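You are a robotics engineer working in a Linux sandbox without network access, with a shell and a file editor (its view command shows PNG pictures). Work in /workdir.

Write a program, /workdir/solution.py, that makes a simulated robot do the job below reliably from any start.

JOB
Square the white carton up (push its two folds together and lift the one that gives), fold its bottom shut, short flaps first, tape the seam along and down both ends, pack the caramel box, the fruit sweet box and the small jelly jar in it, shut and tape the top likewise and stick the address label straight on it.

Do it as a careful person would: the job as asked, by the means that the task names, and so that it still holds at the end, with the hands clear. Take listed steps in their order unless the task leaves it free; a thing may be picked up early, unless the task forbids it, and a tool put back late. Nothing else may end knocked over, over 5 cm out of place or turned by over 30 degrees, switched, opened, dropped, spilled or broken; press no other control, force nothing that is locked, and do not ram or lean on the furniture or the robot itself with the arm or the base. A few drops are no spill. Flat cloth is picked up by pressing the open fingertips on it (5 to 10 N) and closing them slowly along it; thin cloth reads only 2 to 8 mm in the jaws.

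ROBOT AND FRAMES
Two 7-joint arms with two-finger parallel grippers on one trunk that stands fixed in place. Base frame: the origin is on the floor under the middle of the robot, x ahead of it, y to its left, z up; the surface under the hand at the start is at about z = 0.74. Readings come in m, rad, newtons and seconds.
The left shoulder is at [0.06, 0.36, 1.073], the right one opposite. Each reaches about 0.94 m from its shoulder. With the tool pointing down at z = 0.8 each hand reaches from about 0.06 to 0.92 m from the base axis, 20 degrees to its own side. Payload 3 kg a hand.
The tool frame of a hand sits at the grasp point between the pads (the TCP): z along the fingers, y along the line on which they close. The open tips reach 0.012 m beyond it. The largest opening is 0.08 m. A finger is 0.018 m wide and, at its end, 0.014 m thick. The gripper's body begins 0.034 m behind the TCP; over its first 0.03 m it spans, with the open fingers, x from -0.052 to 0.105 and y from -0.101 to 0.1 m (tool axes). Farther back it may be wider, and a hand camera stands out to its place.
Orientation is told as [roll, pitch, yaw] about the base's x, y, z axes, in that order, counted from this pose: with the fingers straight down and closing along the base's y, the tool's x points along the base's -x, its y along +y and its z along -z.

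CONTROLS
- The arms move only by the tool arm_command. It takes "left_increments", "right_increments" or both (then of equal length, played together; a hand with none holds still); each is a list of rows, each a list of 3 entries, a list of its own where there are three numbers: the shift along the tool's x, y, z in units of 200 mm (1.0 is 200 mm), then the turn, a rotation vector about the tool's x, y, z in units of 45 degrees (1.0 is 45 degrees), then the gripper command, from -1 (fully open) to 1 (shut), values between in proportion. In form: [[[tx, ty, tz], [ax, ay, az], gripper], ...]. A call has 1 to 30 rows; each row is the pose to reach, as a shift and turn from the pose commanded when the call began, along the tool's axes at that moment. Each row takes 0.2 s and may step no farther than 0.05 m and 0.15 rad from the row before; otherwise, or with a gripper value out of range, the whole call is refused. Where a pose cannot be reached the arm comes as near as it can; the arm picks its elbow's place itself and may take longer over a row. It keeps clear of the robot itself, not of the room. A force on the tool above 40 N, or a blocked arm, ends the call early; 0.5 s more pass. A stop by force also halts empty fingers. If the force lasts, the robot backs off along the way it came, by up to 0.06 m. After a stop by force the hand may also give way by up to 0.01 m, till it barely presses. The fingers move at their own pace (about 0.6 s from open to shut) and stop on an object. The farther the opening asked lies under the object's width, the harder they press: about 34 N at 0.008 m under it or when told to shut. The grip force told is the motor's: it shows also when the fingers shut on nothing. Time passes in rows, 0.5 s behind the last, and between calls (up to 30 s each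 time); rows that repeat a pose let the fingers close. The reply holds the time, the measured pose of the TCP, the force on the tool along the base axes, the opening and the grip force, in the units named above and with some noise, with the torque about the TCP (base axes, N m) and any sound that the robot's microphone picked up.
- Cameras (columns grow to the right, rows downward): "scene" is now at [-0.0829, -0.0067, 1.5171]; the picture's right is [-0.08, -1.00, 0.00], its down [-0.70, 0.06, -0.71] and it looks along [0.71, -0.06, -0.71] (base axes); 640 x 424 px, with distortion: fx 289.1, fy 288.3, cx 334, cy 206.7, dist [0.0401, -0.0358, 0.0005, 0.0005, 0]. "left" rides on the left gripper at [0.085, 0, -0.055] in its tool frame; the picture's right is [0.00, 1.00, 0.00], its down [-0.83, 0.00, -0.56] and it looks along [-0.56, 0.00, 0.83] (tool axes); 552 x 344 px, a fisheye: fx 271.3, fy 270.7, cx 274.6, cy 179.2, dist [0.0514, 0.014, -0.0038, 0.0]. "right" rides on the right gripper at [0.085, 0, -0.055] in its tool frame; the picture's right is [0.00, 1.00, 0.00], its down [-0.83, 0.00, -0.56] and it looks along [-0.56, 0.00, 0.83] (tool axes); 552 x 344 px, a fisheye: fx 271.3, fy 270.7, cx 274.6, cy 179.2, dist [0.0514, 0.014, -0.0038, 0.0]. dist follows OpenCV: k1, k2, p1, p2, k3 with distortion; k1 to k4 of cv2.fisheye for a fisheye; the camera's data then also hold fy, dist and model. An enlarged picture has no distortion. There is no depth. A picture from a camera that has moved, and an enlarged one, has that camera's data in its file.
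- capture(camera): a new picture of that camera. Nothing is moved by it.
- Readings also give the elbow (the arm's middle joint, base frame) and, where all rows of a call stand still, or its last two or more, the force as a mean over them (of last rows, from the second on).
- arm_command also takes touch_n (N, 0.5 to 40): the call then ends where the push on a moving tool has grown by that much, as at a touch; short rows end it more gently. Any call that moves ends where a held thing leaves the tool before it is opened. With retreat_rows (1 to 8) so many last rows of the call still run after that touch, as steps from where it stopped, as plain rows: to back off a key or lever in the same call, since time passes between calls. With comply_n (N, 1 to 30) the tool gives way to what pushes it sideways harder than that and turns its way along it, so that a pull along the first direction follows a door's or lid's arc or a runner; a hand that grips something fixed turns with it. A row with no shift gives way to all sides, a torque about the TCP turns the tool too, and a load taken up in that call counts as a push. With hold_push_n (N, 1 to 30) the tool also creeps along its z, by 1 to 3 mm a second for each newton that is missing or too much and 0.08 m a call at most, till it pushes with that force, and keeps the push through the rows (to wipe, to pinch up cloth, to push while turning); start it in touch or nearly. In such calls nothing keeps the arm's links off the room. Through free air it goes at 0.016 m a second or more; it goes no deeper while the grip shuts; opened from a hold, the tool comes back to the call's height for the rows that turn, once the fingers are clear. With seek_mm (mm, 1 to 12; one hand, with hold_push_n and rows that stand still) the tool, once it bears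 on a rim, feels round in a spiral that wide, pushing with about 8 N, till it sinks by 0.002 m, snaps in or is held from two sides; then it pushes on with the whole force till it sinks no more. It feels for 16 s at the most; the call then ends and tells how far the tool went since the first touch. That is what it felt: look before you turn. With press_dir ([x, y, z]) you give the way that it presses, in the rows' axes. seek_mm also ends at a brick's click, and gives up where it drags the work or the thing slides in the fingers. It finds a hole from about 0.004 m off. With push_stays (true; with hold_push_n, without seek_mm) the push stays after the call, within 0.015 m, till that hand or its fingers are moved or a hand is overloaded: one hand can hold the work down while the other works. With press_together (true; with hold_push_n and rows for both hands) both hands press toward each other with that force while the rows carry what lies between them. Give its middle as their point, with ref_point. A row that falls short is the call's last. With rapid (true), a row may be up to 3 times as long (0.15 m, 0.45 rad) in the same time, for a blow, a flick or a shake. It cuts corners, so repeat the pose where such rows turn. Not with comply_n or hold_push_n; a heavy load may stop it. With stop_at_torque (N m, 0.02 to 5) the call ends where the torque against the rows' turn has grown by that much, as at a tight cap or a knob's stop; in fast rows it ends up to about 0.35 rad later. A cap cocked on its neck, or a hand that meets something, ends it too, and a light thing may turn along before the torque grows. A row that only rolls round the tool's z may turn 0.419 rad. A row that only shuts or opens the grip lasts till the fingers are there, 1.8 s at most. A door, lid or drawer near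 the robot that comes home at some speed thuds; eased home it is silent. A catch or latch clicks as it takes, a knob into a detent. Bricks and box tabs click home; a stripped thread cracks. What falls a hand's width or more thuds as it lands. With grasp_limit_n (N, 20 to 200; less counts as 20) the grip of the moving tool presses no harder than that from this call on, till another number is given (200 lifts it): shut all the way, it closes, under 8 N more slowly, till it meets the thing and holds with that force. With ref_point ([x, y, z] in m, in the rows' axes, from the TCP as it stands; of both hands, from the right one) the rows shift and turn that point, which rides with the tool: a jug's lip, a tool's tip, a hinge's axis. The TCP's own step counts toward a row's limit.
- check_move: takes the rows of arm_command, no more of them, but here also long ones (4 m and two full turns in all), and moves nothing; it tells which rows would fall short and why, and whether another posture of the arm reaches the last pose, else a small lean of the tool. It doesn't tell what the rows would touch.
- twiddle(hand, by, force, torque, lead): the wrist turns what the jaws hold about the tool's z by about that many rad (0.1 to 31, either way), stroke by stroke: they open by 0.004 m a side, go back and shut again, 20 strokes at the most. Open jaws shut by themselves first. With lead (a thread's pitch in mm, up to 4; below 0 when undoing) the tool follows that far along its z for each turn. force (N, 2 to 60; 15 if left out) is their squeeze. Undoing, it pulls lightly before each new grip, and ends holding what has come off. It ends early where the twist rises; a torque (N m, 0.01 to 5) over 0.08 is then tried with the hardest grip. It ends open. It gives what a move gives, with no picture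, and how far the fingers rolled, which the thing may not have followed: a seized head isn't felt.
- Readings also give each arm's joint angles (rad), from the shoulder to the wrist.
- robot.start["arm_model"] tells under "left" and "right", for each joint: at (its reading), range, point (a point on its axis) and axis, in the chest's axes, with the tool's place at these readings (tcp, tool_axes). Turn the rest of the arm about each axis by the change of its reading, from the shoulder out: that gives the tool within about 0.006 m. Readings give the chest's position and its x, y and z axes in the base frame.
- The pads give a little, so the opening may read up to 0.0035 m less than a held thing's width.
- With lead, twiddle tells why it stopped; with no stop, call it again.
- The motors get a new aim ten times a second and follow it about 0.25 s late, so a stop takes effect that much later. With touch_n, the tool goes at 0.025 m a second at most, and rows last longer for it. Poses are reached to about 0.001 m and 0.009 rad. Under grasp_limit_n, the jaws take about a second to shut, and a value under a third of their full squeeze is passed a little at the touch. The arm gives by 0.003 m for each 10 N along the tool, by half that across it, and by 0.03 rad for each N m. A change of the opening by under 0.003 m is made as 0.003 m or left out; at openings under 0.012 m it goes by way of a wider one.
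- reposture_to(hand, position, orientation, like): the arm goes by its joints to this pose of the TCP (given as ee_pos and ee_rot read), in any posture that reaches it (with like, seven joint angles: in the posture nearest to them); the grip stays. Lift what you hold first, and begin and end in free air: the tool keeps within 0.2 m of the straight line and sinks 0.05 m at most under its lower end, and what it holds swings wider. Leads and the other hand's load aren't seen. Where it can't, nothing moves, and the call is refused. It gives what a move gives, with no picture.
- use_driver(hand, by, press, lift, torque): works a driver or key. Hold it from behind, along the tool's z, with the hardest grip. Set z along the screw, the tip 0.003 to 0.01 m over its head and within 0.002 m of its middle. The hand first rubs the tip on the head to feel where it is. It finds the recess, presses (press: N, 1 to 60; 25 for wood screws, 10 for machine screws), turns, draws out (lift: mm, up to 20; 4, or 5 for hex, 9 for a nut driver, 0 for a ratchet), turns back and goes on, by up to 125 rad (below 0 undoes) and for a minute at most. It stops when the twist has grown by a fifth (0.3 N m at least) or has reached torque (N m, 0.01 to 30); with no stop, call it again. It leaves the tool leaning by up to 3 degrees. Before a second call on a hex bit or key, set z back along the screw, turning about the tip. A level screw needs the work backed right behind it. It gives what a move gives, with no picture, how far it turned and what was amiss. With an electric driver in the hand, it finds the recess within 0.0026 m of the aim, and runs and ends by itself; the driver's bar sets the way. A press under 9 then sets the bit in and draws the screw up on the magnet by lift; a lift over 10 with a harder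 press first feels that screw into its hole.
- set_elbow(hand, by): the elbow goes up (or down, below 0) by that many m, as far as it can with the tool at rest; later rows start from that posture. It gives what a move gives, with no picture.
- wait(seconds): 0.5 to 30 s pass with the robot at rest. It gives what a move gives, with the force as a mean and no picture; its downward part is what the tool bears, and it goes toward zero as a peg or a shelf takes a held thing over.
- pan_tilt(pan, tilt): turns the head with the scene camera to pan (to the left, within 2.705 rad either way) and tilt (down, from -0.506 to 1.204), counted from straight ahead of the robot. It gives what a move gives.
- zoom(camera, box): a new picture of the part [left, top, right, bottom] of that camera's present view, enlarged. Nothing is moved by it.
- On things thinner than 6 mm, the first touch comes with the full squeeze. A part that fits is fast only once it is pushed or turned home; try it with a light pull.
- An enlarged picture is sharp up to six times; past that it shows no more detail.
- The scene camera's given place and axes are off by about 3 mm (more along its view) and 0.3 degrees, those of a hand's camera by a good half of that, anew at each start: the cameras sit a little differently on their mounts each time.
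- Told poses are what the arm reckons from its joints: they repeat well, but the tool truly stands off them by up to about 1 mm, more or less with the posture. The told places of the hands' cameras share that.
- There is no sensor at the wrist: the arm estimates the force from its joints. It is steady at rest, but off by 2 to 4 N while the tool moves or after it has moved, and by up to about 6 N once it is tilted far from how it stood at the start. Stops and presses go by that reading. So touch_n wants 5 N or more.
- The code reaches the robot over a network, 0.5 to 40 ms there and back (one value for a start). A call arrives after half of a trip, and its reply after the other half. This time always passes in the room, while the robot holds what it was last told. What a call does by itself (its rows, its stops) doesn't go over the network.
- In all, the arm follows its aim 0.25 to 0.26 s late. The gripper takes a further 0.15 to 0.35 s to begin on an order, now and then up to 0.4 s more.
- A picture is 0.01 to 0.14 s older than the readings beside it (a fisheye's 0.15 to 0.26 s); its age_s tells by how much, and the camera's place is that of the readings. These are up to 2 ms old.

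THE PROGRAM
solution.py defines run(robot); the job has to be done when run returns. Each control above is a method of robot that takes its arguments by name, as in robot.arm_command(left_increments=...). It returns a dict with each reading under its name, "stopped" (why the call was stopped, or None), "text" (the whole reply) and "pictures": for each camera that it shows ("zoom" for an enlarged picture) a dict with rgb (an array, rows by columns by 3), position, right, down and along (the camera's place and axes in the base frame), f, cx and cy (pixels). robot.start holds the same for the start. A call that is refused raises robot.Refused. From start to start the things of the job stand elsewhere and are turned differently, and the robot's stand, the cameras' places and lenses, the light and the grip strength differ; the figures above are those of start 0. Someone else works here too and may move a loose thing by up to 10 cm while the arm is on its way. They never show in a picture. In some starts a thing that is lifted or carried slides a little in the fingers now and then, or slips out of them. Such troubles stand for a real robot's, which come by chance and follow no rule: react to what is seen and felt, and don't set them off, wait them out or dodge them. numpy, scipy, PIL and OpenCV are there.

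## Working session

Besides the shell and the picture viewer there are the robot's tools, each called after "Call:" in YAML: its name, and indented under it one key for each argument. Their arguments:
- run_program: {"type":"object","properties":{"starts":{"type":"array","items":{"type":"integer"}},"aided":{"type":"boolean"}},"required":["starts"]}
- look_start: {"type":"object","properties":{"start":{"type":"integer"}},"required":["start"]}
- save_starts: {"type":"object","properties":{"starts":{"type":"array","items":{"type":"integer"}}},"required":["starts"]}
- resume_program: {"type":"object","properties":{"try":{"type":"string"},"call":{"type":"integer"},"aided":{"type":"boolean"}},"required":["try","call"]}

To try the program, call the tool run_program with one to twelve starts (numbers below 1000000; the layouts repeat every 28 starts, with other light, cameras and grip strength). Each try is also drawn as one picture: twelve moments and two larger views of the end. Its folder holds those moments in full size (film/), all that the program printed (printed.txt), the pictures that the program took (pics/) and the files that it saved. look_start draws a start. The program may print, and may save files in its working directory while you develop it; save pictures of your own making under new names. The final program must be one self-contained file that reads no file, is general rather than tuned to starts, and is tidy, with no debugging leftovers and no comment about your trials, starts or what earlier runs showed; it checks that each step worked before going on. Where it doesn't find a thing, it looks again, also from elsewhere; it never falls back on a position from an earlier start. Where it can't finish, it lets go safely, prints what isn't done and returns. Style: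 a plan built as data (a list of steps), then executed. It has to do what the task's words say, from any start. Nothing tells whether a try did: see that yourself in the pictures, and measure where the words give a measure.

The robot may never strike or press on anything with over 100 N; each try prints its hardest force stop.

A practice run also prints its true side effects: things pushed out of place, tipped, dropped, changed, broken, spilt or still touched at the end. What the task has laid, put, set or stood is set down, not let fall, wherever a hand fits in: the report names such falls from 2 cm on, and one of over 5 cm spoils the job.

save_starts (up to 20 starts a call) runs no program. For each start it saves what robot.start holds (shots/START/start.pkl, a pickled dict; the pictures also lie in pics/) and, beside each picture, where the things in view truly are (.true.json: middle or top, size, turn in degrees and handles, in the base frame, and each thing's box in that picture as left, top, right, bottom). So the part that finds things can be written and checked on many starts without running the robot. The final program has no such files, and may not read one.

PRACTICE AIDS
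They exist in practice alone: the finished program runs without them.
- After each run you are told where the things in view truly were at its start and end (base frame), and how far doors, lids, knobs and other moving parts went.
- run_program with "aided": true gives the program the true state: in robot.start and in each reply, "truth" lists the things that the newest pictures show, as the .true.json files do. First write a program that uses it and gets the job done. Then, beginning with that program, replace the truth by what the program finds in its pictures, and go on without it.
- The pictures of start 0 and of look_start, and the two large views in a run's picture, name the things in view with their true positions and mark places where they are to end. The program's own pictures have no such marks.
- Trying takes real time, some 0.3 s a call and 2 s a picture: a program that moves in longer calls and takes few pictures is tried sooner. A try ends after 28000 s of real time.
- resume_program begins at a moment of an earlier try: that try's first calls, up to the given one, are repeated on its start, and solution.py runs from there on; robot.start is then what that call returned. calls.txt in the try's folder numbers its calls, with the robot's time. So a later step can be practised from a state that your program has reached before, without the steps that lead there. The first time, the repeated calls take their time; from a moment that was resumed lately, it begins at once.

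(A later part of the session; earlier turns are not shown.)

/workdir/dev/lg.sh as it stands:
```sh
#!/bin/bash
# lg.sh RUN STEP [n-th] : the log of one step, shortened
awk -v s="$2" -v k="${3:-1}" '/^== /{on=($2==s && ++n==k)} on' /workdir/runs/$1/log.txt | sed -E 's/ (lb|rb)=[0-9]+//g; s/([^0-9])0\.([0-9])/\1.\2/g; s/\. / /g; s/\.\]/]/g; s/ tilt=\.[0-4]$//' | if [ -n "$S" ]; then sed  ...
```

View /workdir/view/m.png

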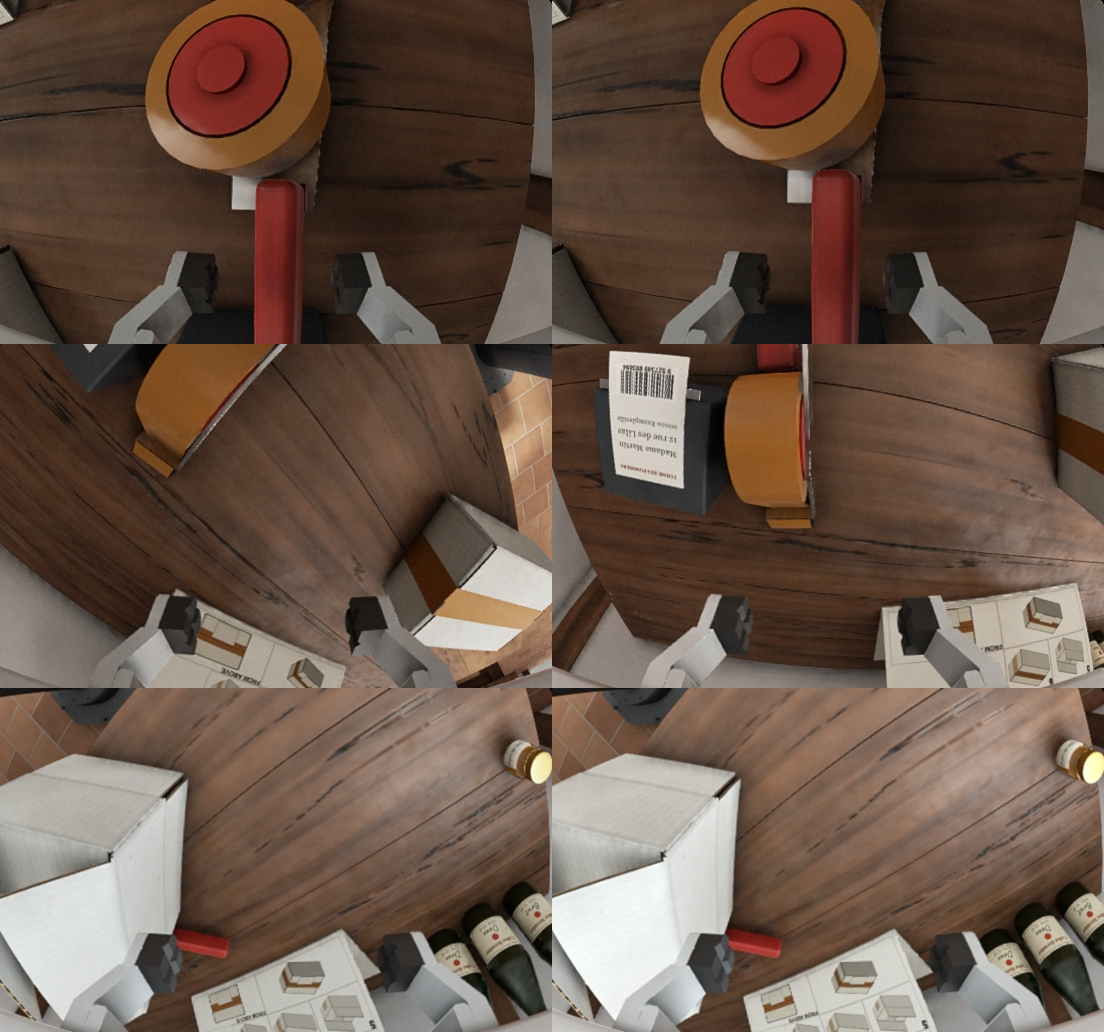

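```bash
cd /workdir && export S=1; dev/lg.sh 092_start92 11; echo; grep places runs/092_start88/log.txt; dev/lg.sh 092_start88 8; dev/lg.sh 092_start88 19;  dev/lg.sh 092_start88 19 3; echo; grep "places\|find tape\|find label" runs/092_start89/log.txt | head -3; dev/lg.sh 092_start89 25; dev/lg.sh 092_start89 26; for s in 87 91; do grep -B3 -A3 "STOP.*force" runs/092_start$s/log.txt | cut -c1-150; done; for d in runs/092*; do awk '/^== /{s=$2} /SOUND/{printf "%s:%s ", s, $3 $4}' $d/log.txt; echo; done
```

```text
== 11 tape the bottom #180 t=422 real 688
#182 sight [.59 .103] [-53.3 -1.9 -0 .3 -.8 -2 ] .91 ERR -1,3/.2 bb=43 fb=42
  !SLIP #184 red tape gun [ 36 -17  18] [   7 -192  181] -142.0 6
  STOP #184 stopped (right hand): the held thing left the tool; the commanded pose is now the measured one
  SOUND #184 thud
FAILED 11 #184 the right arm was stopped on its way ['poise_gun', '<genexpr>', 'travel']
  find tape gun [  .765   .245 -50.481] .54 .42 ERR 24,296/-88.5
  find tape gun [  .579   .212 -55.63 ] .39 .35 ERR -162,263/86.4
  find tape gun [  .579   .211 -55.72 ] .39 .37 ERR -162,262/86.3

#7 places [-0.01 0.01 0. ] [-0.02 -0.04 0. ] [ 0.69 0.1 -53. ] [0. 0.] [ 0.02 -0.29 0. ] F [ 1. 1. -2.] [ 0. 0. -1.]
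== 8 fold the short bottom flaps #137 t=340 real 634
#143 sight [.687 .102] [-53.3 -.2 1.6 3.2 3.3 1.2] .79 ERR -0,-3/-.4
#151 confirm [.695 .108] [-52.8 -3.3 1.1 -3.1 -4.3 -1.1] .73 ERR 8,3/.1
#154 folded 155 F [ 7 -0 -3] [-5 1 -0]
== 19 fold the short top flaps #358 t=814 real 1294
#364 sight [.706 .099] [-52.9 .9 1.8 2.8 3.1 2 ] .86 ERR -1,-2/-.5
FAILED 19 #364 the arms find no way there together ['close_in', 'approach_both']
== 19 fold the short top flaps #378 t=848 real 1325
#384 sight [.706 .098] [-53.2 1.5 2.6 3.6 3.2 2.6] .86 ERR -1,-3/-.7
FAILED 19 #384 the arms find no way there together ['close_in', 'approach_both']
GAVE UP
END #388 real 1340

  find tape gun [ 0.743 -0.039 14.634] 0.85 0.68 
  find label [ 0.719 -0.216 14.627] 1.00 1.00 ERR -10,8/-0.4
#7 places [-0.02 0.07 0. ] [ -0.01 -0.04 -10. ] [ 0.63 0.1 -49. ] [-0.01 0.03] [ 0.21 -0.22 0. ] F [-1. -1. 0.] [-2. -2. 1.]
== 25 slide the parcel aside #494 t=1094 real 1655
#494 benches parcel .12 F [-2 -2 -0] [-2 -1 1] lt=95 rt=96
#498 sight [.636 .104] [-48.3 .8 .8 -.5 -.3 5 ] .80 ERR -2,1/.2 lt=95 rt=96
  !MOVED #502 white carton [.703 .161 .795] [.759, .212, .795] -48.0 90
#502 pushed right [.0563 .05 0 ] F [-0 -1 -1] [-0 -5 3] lt=95 rt=96
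#508 sight [.693 .154] [-48.3 .5 1.7 -.2 5.6 -.6] .80 ERR -2,0/.2 lt=95 rt=96
== 26 fetch the tape gun #508 t=1117 real 1681
  find tape gun [ .946 -.23  15.065] .87 .95 ERR 0,-1/.1
#518 grasp .0221 F [-1 -0 1] [-0 -0 4] rt=96
FAILED 26 #519 the right arm finds no way there ['carry_gun', 'put', 'approach']
#107 arc 18 [-0.0096 0.0005 0.0018] F [-3. 17. 0.] [ 2. -17. 4.] th=18.6 c=[0.603 0.203 0.771] yaw=-80.5 tilt=0.1
#108 arc 45 [-0.0074 -0.0005 0.0025] F [-2. 11. -1.] [ 2. -9. 9.] th=46.2 c=[0.6 0.221 0.805] yaw=-80.3 tilt=0.2
#111 arc 87 [-0.0003 0.0009 0.0019] F [-1. 6. -1.] [ 0. -5. 15.] th=92.7 c=[0.593 0.264 0.832] yaw=-80.6 tilt=1.5
  STOP #112 stopped in row 3 (left hand): the force on the tool passed its limit at 40 N (the readings are from after the stop); the commanded pose is
#112 alone F [ 0. -2. -0.] [-1. -3. 2.] th=89.8 c=[0.592 0.267 0.829] yaw=-80.6 tilt=0.1
#113 ahead F [-0. -2. -1.] [ 1. -3. 1.] th=104.9 c=[0.592 0.269 0.829] yaw=-80.6 tilt=0.3
#115 bent 125.6757 0.0016 F [ 0. -2. -2.] [-1. -1. 5.] th=132.9 c=[0.596 0.255 0.811] yaw=-79.9 tilt=1.8
#155 folded 85 F [-3. 4. 9.] [-2. -5. 5.] bb=85 fb=87 lb=97 rb=95 th=88.7 c=[0.641 0.116 0.879] yaw=-52.7 tilt=0.0
== 10 take the tape gun #157 t=388 real 672
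  find tape gun [ 0.775 -0.24  10.28 ] 0.51 0.87 ERR -2,-2/0.3
  STOP #167 stopped in row 17 (right hand): the force on the tool passed its limit at 40 N (the readings are from after the stop); the commanded pose 
  !MOVED #169 red tape gun [ 0.778 -0.238  0.769] [0.803, -0.215, 0.769] 4.0 0
  find tape gun [ 0.802 -0.217  4.613] 0.58 0.91 ERR -1,-2/0.6
  find tape gun [ 0.803 -0.211  4.503] 0.90 0.95 ERR -0,4/0.5
11:rip 11:rip 11:rip 11:rip,rip 11:rip,rip, 11:rip,rip 11:rip,rip 11:rip 11:rip 11:rip 11:snap 22:rip 22:snap,rip 22:snap,rip, 22:rip 22:rip,rip 22:rip,rip, 22:rip,rip 22:rip,rip 22:rip 22:rip 22:rip,snap, 22:snap 
11:rip 11:rip 11:rip 11:rip,rip 11:rip,rip 11:rip,rip, 11:rip,rip 11:rip 11:rip 11:rip 11:snap 22:rip 22:snap,rip, 22:rip 22:rip,rip 22:rip,rip, 22:rip,rip 22:rip,rip 22:rip 22:rip 22:rip,snap, 22:snap 

11:rip 11:rip 11:rip 11:rip,rip 11:rip,rip 11:rip,rip 11:rip,rip 11:rip 11:rip 11:rip 11:snap 22:rip 22:rip 22:rip 22:rip,rip 22:rip,rip 22:rip,rip 22:rip,rip 22:rip 22:rip 22:rip,snap, 22:snap,rip, 
11:rip 11:rip 11:rip 11:rip,rip 11:rip,rip 11:rip,rip 11:rip,rip 11:rip 11:rip 11:rip 11:snap 22:rip,snap, 22:snap,rip, 22:rip 22:rip,rip 22:rip,rip 22:rip,rip 22:rip,rip 22:rip 22:rip 22:rip,snap, 22:snap 
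11:rip 11:rip 11:rip 11:rip,rip 11:rip,rip, 11:rip,rip 11:rip,rip 11:rip 11:rip 11:rip 11:snap 
11:rip 11:rip 11:rip 11:rip,rip 11:rip,rip, 11:rip,rip 11:rip,rip 11:rip 11:rip 11:rip 11:snap 22:rip,snap, 22:snap,rip, 22:rip 22:rip,rip 22:rip,rip, 22:rip,rip 22:rip,rip 22:rip 22:rip 22:rip,snap, 22:snap 
11:rip 11:rip 11:rip 11:rip,rip 11:rip,rip 11:rip,rip 11:rip,rip, 11:rip 11:rip 11:rip 11:snap 22:rip 22:snap,rip, 22:rip 22:rip,rip 22:rip,rip 22:rip,rip 22:rip,rip, 22:rip 22:rip 22:rip,snap, 22:snap 
11:rip 11:rip 11:rip 11:rip,rip 11:rip,rip, 11:rip,rip 11:rip,rip 11:rip 11:rip 11:rip 11:snap 22:rip 22:snap,rip, 22:rip 22:rip,rip 22:rip,rip, 22:rip,rip 22:rip,rip 22:rip 22:rip 22:rip,snap, 22:snap 
11:thud 
11:rip 11:rip 11:rip 11:rip,rip 11:rip,rip, 11:rip,rip 11:rip,rip 11:rip 11:rip 11:rip,snap 22:rip 22:rip 22:rip 22:rip,rip 22:rip,rip, 22:rip,rip 22:rip,rip 22:rip 22:rip 22:rip,snap, 22:snap 
11:rip 11:rip 11:rip 11:rip,rip 11:rip,rip 11:rip,rip 11:rip,rip 11:rip 11:rip 11:rip 11:snap 22:rip 22:snap,rip, 22:rip 22:rip,rip 22:rip,rip 22:rip,rip 22:rip,rip 22:rip 22:rip 22:rip,snap, 22:snap 
```

```bash
cd /workdir && ls src dev && wc -c src/*
```

```text
dev:
base.py
bench.py
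bsurvey.py
cases.pkl
cases.py
chk.py
dbg.py
dry.py
dry.sh
dry_stubs.py
e1.py
e_long.py
e_short.py
e_short2.py
ed.py
fake.py
final.sh
g0.py
kin.py
l0.py
last.sh
lay.py
lay2.py
layouts.pkl
lg.sh
mk.sh
mkset.py
mont.py
off.py
offl.py
ov.py
set.pkl
src_088
src_old
st.py
summ.py
t_feas.py
t_hyp.py
t_hyp2.py
t_hyp3.py
t_lay.py
t_plan.py
t_see.py
top.py
tp.py
v.sh
why.py

src:
a_geom.py
b_arm.py
c_rig.py
d_view.py
d_wthings.py
e_paths.py
f_job.py
g_steps.py
h_plan.py
  3934 src/a_geom.py
  5156 src/b_arm.py
 14205 src/c_rig.py
 11367 src/d_view.py
  7270 src/d_wthings.py
 14255 src/e_paths.py
 14766 src/f_job.py
 35935 src/g_steps.py
  2485 src/h_plan.py
109373 total
```

```bash
cd /workdir && cat src/f_job.py src/h_plan.py
```

```text
# ---------------------------------------------------------------- finding and handling things

BOTTOM_UP, UPRIGHT = 2 * HIGH + FLAP + CARD / 2, 2 * HIGH + CARD    # heights of the carton

# What can be carried: its width in the jaws, the grip that it bears, the turn after which it looks the same, balls that cover it.
Load = namedtuple('Load', 'width force period balls')
LOADS = {name: Load(width - 0.002, 20, 30 if name == JAR else 180,
                    [(x, 0, height / 2 + 0.008, width / 2 + 0.006) for x in np.linspace(-1, 1, 3) * (length - width) / 2])
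         for name, (length, width, height) in GOODS.items()}
LOADS['tape gun'] = Load(0.022, 200, 360, GUN_BALLS)


def carried(balls, grip):
    return [(*grip.inverse().at(*ball[:3]), ball[3]) for ball in balls]


class Job:
    """What is known of the things on the table, and the ways of finding and handling them."""

    def __init__(self, robot):
        self.rig = Rig(robot)
        self.places = {}
        self.looks = {name: [thing] for name, thing in THINGS.items()}
        self.carton = None
        self.held = {}
        self.layout = None
        self.bench = None
        self.pinch = None
        self.tries = 0

    def note(self, name, place):
        self.places[name] = vec(*place)
        self.rig.room[name] = placed(self.looks[name][0].blocks, laid(*place))

    def note_tube(self, x, y, yaw, angle):
        self.places['tube'] = vec(x, y, yaw, angle)
        self.rig.room['carton'] = placed([block((-0.135, 0.13 + 2 * WIDE * max(0, cos(angle))), (-0.14, 0.14), (0, 0.18))], laid(x, y, yaw))

    def note_carton(self, **changes):
        self.carton = self.carton.changed(**changes)
        self.rig.room['carton'] = self.carton.blocks()

    def find(self, name, views, area):
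        """Looks for a thing within an area of these views; tells whether it is there."""
        under = ('table', 'flat carton') if name in GOODS else ('table',)
        others = [box for n in (*THINGS, 'carton') if n not in (name, *under) for box in self.rig.room.get(n, [])]
        found = [(*match(view, thing, outline, area, others), thing)
                 for view in views for thing in self.looks[name] for outline in thing.outlines]
        score, place, share, thing = max(found, key=lambda entry: entry[0] + 0.5 * entry[2])
        self.log('find', name, place, score, share)
        if min(score, share) < thing.sure:
            return False
        self.looks[name].sort(key=lambda look: look is not thing)
        self.note(name, place)
        return True

    def log(self, *words):
        pass

    def search(self, *names, closely=False):
        """Looks for things all over the table: with the head, and then or instead closely with the hands."""
        rig = self.rig
        rig.park(*HANDS)
        whole = rig.view('scene')
        if 'table' not in self.places and not self.find('table', [whole], Box((0.88, 0, 0), np.eye(3), (0.2, 0.4, 0))):
            raise Failed('the table is not to be seen')
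        table = laid(*self.places['table'])
        for name in names:
            rig.room.pop(name, None)

        def vantages():
            if not closely:
                yield [whole] + [rig.view('scene', [table.at(*p) for p in oblong(0.33, 0.45, 0, -0.07, y)]) for y in (0.25, -0.25)]
            for y in (0.45, 0.15, -0.15, -0.45):
                yield self.look_at(table.at(-0.15, y, 0), [HANDS[y < 0]])

        for views in vantages():
            names = [name for name in names if not self.find(name, views, Box(
                table.at(0.1 if name == 'leaflet' else -0.1, 0, 0), table.R, (0.16 if name == 'leaflet' else 0.28, 0.68, 0)))]
            if not names:
                return
        raise Failed('the %s is not to be seen' % names[0])

    def find_fallen(self, name):
        """Looks for a thing that has fallen, and sees from close by which way up it lies."""
        self.looks[name] = [THINGS[name], *FALLEN.get(name, [])]
        self.search(name)
        for _ in range(2):
            self.find(name, self.look_at(laid(*self.places[name]).p, HANDS), around(self.places[name], 0.22))
        del self.looks[name][1:]

    def look_at(self, target, hands):
        """Views of the target from above, by those of the hands that get there, or else by the head."""
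        rig, cameras = self.rig, []
        for hand in sorted(hands, key=lambda hand: norm(rig.pose(hand).p - target)):
            outs = [turn(Z, -SIDE[hand] * a) @ X for a in (140, 110, 170, 80)]
            with suppress(Unreachable):
                rig.approach(hand, [[Pose(target + out * 0.139 + Z * 0.277, axes(-Z, out), 0.08)] for out in outs], dislike=0.15)
                cameras.append(hand)
        return [rig.view(camera) for camera in sorted(cameras) or ['scene']]

    def reach_for(self, hand, name, paths, dislike=0.0):
        """Takes the hand to a thing and looks at it from there, till it lies as expected; gives the path that was chosen."""
        for tried in range(4):
            expected = self.places[name]
            index = self.rig.approach(hand, paths(laid(*expected)), [name], dislike)
            if not self.find(name, [self.rig.view(hand)], around(expected, 0.13)):
                self.search(name, closely=tried % 2)
                continue
            swing = wrap(self.places[name][2] - expected[2], 180) * (name != JAR)
            self.note(name, (*self.places[name][:2], expected[2] + swing))
            if norm(self.places[name][:2] - expected[:2]) < 0.025 and abs(swing) < 8:
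                return index, paths(laid(*self.places[name]))[index]
        raise Failed('the %s does not stay where it is' % name)

    def measure(self, views, place, doubt):
        """The carton's place near this one according to the views, and the share of its outline that they show there."""
        values, share = fit(views, self.carton.panels, [*place, 0, 0, 0, 0, 0], vec(doubt, doubt, 400 * doubt, 4, 4, 4, 4, 4), 0.008 + 0.8 * doubt)
        self.log('sight' if doubt > 0.01 else 'confirm', values, share)
        return values[:3], share * (abs(values[3]) < 8)

    def sight(self, hands=HANDS):
        """Measures where the standing carton is, and pushes it back if it has left the place chosen for it."""
        rig = self.rig
        for tried in range(5):
            views = self.look_at(self.carton.at(0, 0, -0.03), hands)
            place, share = self.measure(views, self.carton.place, 0.02)
            if share < 0.75:
                place, share = max((place, share), self.measure(views, hunt(views[0], self.carton.panels, place), 0.02), key=lambda found: found[1])
            if share < 0.52:
                rig.park(*HANDS)
                self.note_carton(place=hunt(rig.view('scene'), self.carton.panels, self.carton.place))
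                continue
            self.note_carton(place=place)
            if norm((place - self.bench) / (1, 1, 250)) < (0.015 if self.tries > 1 else 0.025) + 0.005 * tried or not self.push_carton():
                return views
        raise Failed('the carton does not stand as it should')

    def push_carton(self):
        """Pushes the standing carton toward its place, away from the table's edge first; tells whether a hand could do so."""
        rig, pushed = self.rig, False
        u, w, _ = laid(*self.bench).R.T
        ahead = [(along * ((laid(*self.bench).p - self.carton.pose.p) @ along), along, axis) for along, axis in ((u, X), (w, Y))]
        for shift, along, axis in sorted(ahead, key=lambda option: -option[0][0]):
            goal = vec(*(self.carton.pose.p + shift)[:2], self.bench[2])
            if norm((goal - self.carton.place) / (1, 1, 250)) > 0.012:
                paths = push_paths(self.carton, goal, -np.sign(shift @ along) * axis)
                with suppress(Failed):
                    hand, index = rig.approach_either(paths, ['carton', 'pushed'])
                    *push, away = paths[index]
                    rig.move(hand, *push, step=0.005, touch_n=12)
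                    self.log('pushed', hand, shift)
                    rig.move(hand, rig.pose(hand) + (away.p - push[-1].p))
                    self.note_carton(place=goal)
                    pushed = True
        return pushed

    def confirm(self, views):
        """Makes sure from these views that the carton still stands where it was measured, and gives its place in them."""
        place, share = self.measure(views, self.carton.place, 0.005)
        if share < 0.43 - 0.05 * self.tries or norm(place[:2] - self.carton.place[:2]) > 0.015 + 0.003 * self.tries:
            raise Failed('the carton has moved')
        return place

    def close_in(self, paths):
        """Takes both hands to the carton; gives the path that each of them is to follow."""
        self.sight()
        chosen = self.rig.approach_both(paths(self.carton), ['carton'])
        self.confirm([self.rig.view(camera) for camera in (*HANDS, 'scene')])
        return chosen

    def lower(self, hand, goal, beyond=0.0, force=8):
        """Lowers the hand to the goal or till it touches; tells how far above the goal it ended."""
        rig = self.rig
        if rig.pose(hand).p[2] < goal.p[2] + 0.024 or not rig.move(hand, goal + Z * 0.02, step=0.005, touch_n=12):
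            rig.move(hand, goal - Z * beyond, step=0.0013, touch_n=force)
        return rig.pose(hand).p[2] - goal.p[2]

    def rise(self, hand, by):
        self.rig.move(hand, self.rig.pose(hand) + Z * by)

    def drag(self, hand, path, force):
        """Presses the fingertips on a thing and slides it over the table; it turns only while it slides, so the way may have loops."""
        rig, (_, start, end, away) = self.rig, path
        loops = max(0, round((abs(heading(end.R @ start.R[0])) - 100 * norm(end.p - start.p)) / 4))
        poses = [start, *between([start, end], 0.006, 0.009 if loops else 0.03)]
        rig.move(hand, start + Z * 0.015)
        self.lower(hand, start, 0.012, 6)
        rig.press(hand, [rig.pose(hand)] * 4, -Z, force)
        rig.press(hand, [pose + 0.008 * (turn(Z, a) @ X - X) for pose, a in zip(poses, np.linspace(0, 360 * loops, len(poses)))], -Z, force)
        rig.move(hand, away)

    def slide(self, hand, name, goal, point, force):
        """Drags a thing by this point of it till it lies at the goal."""
        for tried in range(3 * self.tries, 3 * self.tries + 5):
            _, path = self.reach_for(hand, name, lambda pose: drag_paths(pose, laid(*goal), point), 0.02)
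            if norm(path[2].p - path[1].p) < 0.008 + 0.002 * tried and abs(wrap(self.places[name][2] - goal[2])) < 3 + tried:
                return
            self.drag(hand, path, force)
            self.note(name, goal)
        raise Failed('the %s does not slide along' % name)

    def grasp(self, hand, name, over, grip, up, force):
        """Comes down on a thing, shuts the jaws and lifts it; tells whether it came along."""
        rig, width = self.rig, LOADS[name].width
        rig.move(hand, over, between([over, grip], 0.011)[-6])
        if self.lower(hand, grip) < 0.004:
            rig.jaws(hand, 0, grasp_limit_n=force)
            self.log('grasp', rig.width(hand))
            if abs(rig.width(hand) - width) < 0.007:
                lost = rig.move(hand, grip.jaws(0) + Z * 0.01, up.jaws(0), step=0.01)
                if not lost and abs(rig.width(hand) - width) < 0.007:
                    del rig.room[name]
                    return True
        rig.jaws(hand, grip.opening)
        rig.move(hand, up.jaws(grip.opening))
        return False

    def take(self, hand, name, grips, dislike=0.0, skews=(0,)):
        """Picks a thing up with one of these grips; jaws that come down askew turn it as they shut."""
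        choices = [(grip, grip.turned(turn(Z, spin + skew), 0).jaws(0.08 if skew else grip.opening))
                   for skew in skews for grip in grips for spin in range(0, 360, LOADS[name].period)]
        for _ in range(4):
            index, (over, grip) = self.reach_for(hand, name, lambda pose: [[above(pose @ g), pose @ g] for _, g in choices], dislike)
            if self.grasp(hand, name, over, grip, over, LOADS[name].force):
                return self.hold(hand, name, choices[index][0])
        raise Failed('the %s cannot be gripped' % name)

    def hold(self, hand, name, grip):
        self.held[hand] = name, grip
        self.rig.load[hand] = carried(LOADS[name].balls, grip)

    def check_hold(self, hand):
        name, _ = self.held[hand]
        if abs(self.rig.width(hand) - LOADS[name].width) > 0.01:
            self.let_go(hand, 0.08)
            self.find_fallen(name)
            raise Failed('the %s has slipped out of the hand' % name)

    def back_off(self):
        """Lifts the hands clear of whatever they are near, takes them aside, and looks for what they have lost."""
        rig = self.rig
        hands = sorted(HANDS, key=lambda hand: -rig.pose(hand).p[2])
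        for hand, _ in product(hands, range(6)):
            with suppress(Failed):
                if rig.clearance(hand, rig.joints(hand)[None], ['arm'])[0] < 0.02:
                    rig.move(hand, rig.pose(hand) + Z * 0.05, step=0.005, touch_n=15)
        for hand in hands * 2:
            with suppress(Failed):
                rig.park(hand)
        for hand in list(self.held):
            with suppress(Failed):
                self.check_hold(hand)

    def give_up(self):
        """Sets down what the hands hold, each thing where it was taken from."""
        for hand, (name, _) in list(self.held.items()):
            with suppress(Failed):
                self.put(hand, [self.places[name] + Z * spin for spin in range(0, 360, 90)])
        self.back_off()

    def let_go(self, hand, opening):
        self.rig.jaws(hand, opening)
        self.rig.load[hand] = []
        del self.held[hand]

    def put(self, hand, places, dislike=0.02, droop=0.0):
        """Sets what the hand holds, which may hang lower by so much, down at one of these places on the table."""
        name, grip = self.held[hand]
        paths = [[above(goal) + Z * droop, goal + Z * 0.012] for place in places for goal in [laid(*place) @ grip.jaws(0)]]
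        index = self.rig.approach(hand, paths, dislike=dislike)
        over, near = paths[index]
        self.check_hold(hand)
        self.rig.move(hand, near + Z * 0.003, step=0.005, touch_n=15)
        self.lower(hand, near - Z * 0.012, 0.001)
        self.let_go(hand, grip.opening)
        self.note(name, places[index])
        self.rig.move(hand, over.jaws(grip.opening))


def around(place, reach):
    return Box((*place[:2], 0), np.eye(3), (reach, reach, 0))


def above(grip):
    """Where a hand waits before it goes to this grip."""
    return grip + unit(Z - grip.R[:, 2]) * 0.1


# ---------------------------------------------------------------- the plan
# Each step: what it is, how it is done, and how many steps to go back if it fails.

Step = namedtuple('Step', 'what action back arguments', defaults=(0, ()))
PLAN = [
    Step('look the table over', survey),
    Step('choose where to work', plan_places, 1),
    Step('set the goods aside', clear_goods),
    Step('set the tape gun aside', park_gun),
    Step('slide the flat carton between the hands', slide_carton),
    Step('open the carton', open_carton, 1),
    Step('square the carton', square_carton, 2),
    Step('stand the carton bottom up', stand_carton_up, 1),
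    Step('fold the short bottom flaps', fold_short_flaps),
    Step('fold the long bottom flaps', fold_long_flaps, 1),
    Step('take the tape gun', take_gun),
    Step('tape the bottom', tape_seam, 1),
    Step('put the tape gun down', put_gun),
    Step('check the bottom tape', check_tape, 3),
    Step('turn the carton upright', flip_carton),
    Step('check that it stands upright', check_upright, 1),
    Step('pack the caramel box', pack, 0, [CARAMEL]),
    Step('pack the fruit sweet box', pack, 0, [FRUIT]),
    Step('pack the jelly jar', pack, 0, [JAR]),
    Step('fold the short top flaps', fold_short_flaps),
    Step('fold the long top flaps', fold_long_flaps, 1),
    Step('take the tape gun again', take_gun),
    Step('tape the top', tape_seam, 1),
    Step('put the tape gun down again', put_gun),
    Step('check the top tape', check_tape, 3),
    Step('slide the parcel aside', shift_parcel),
    Step('fetch the tape gun', fetch_gun),
    Step('slide the tape gun back', return_gun),
    Step('take the label', take_label),
    Step('stick the label on', stick_label),
    Step('press the label down', press_label),
    Step('check the label', check_label, 3),
    Step('take the hands away', stand_clear),
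]
TRIES = 4


def run(robot):
    job, at, failures = Job(robot), 0, [0] * len(PLAN)
    while at < len(PLAN):
        step, job.tries = PLAN[at], max(failures[at:])
        try:
            step.action(job, *step.arguments)
            at += 1
        except (Failed, robot.Refused) as why:
            print('Could not %s: %s.' % (step.what, why))
            failures[at] += 1
            job.back_off()
            if failures[at] == TRIES:
                job.give_up()
                print('Not done: %s.' % '; '.join(step.what for step in PLAN[at:]))
                return
            at -= step.back
```

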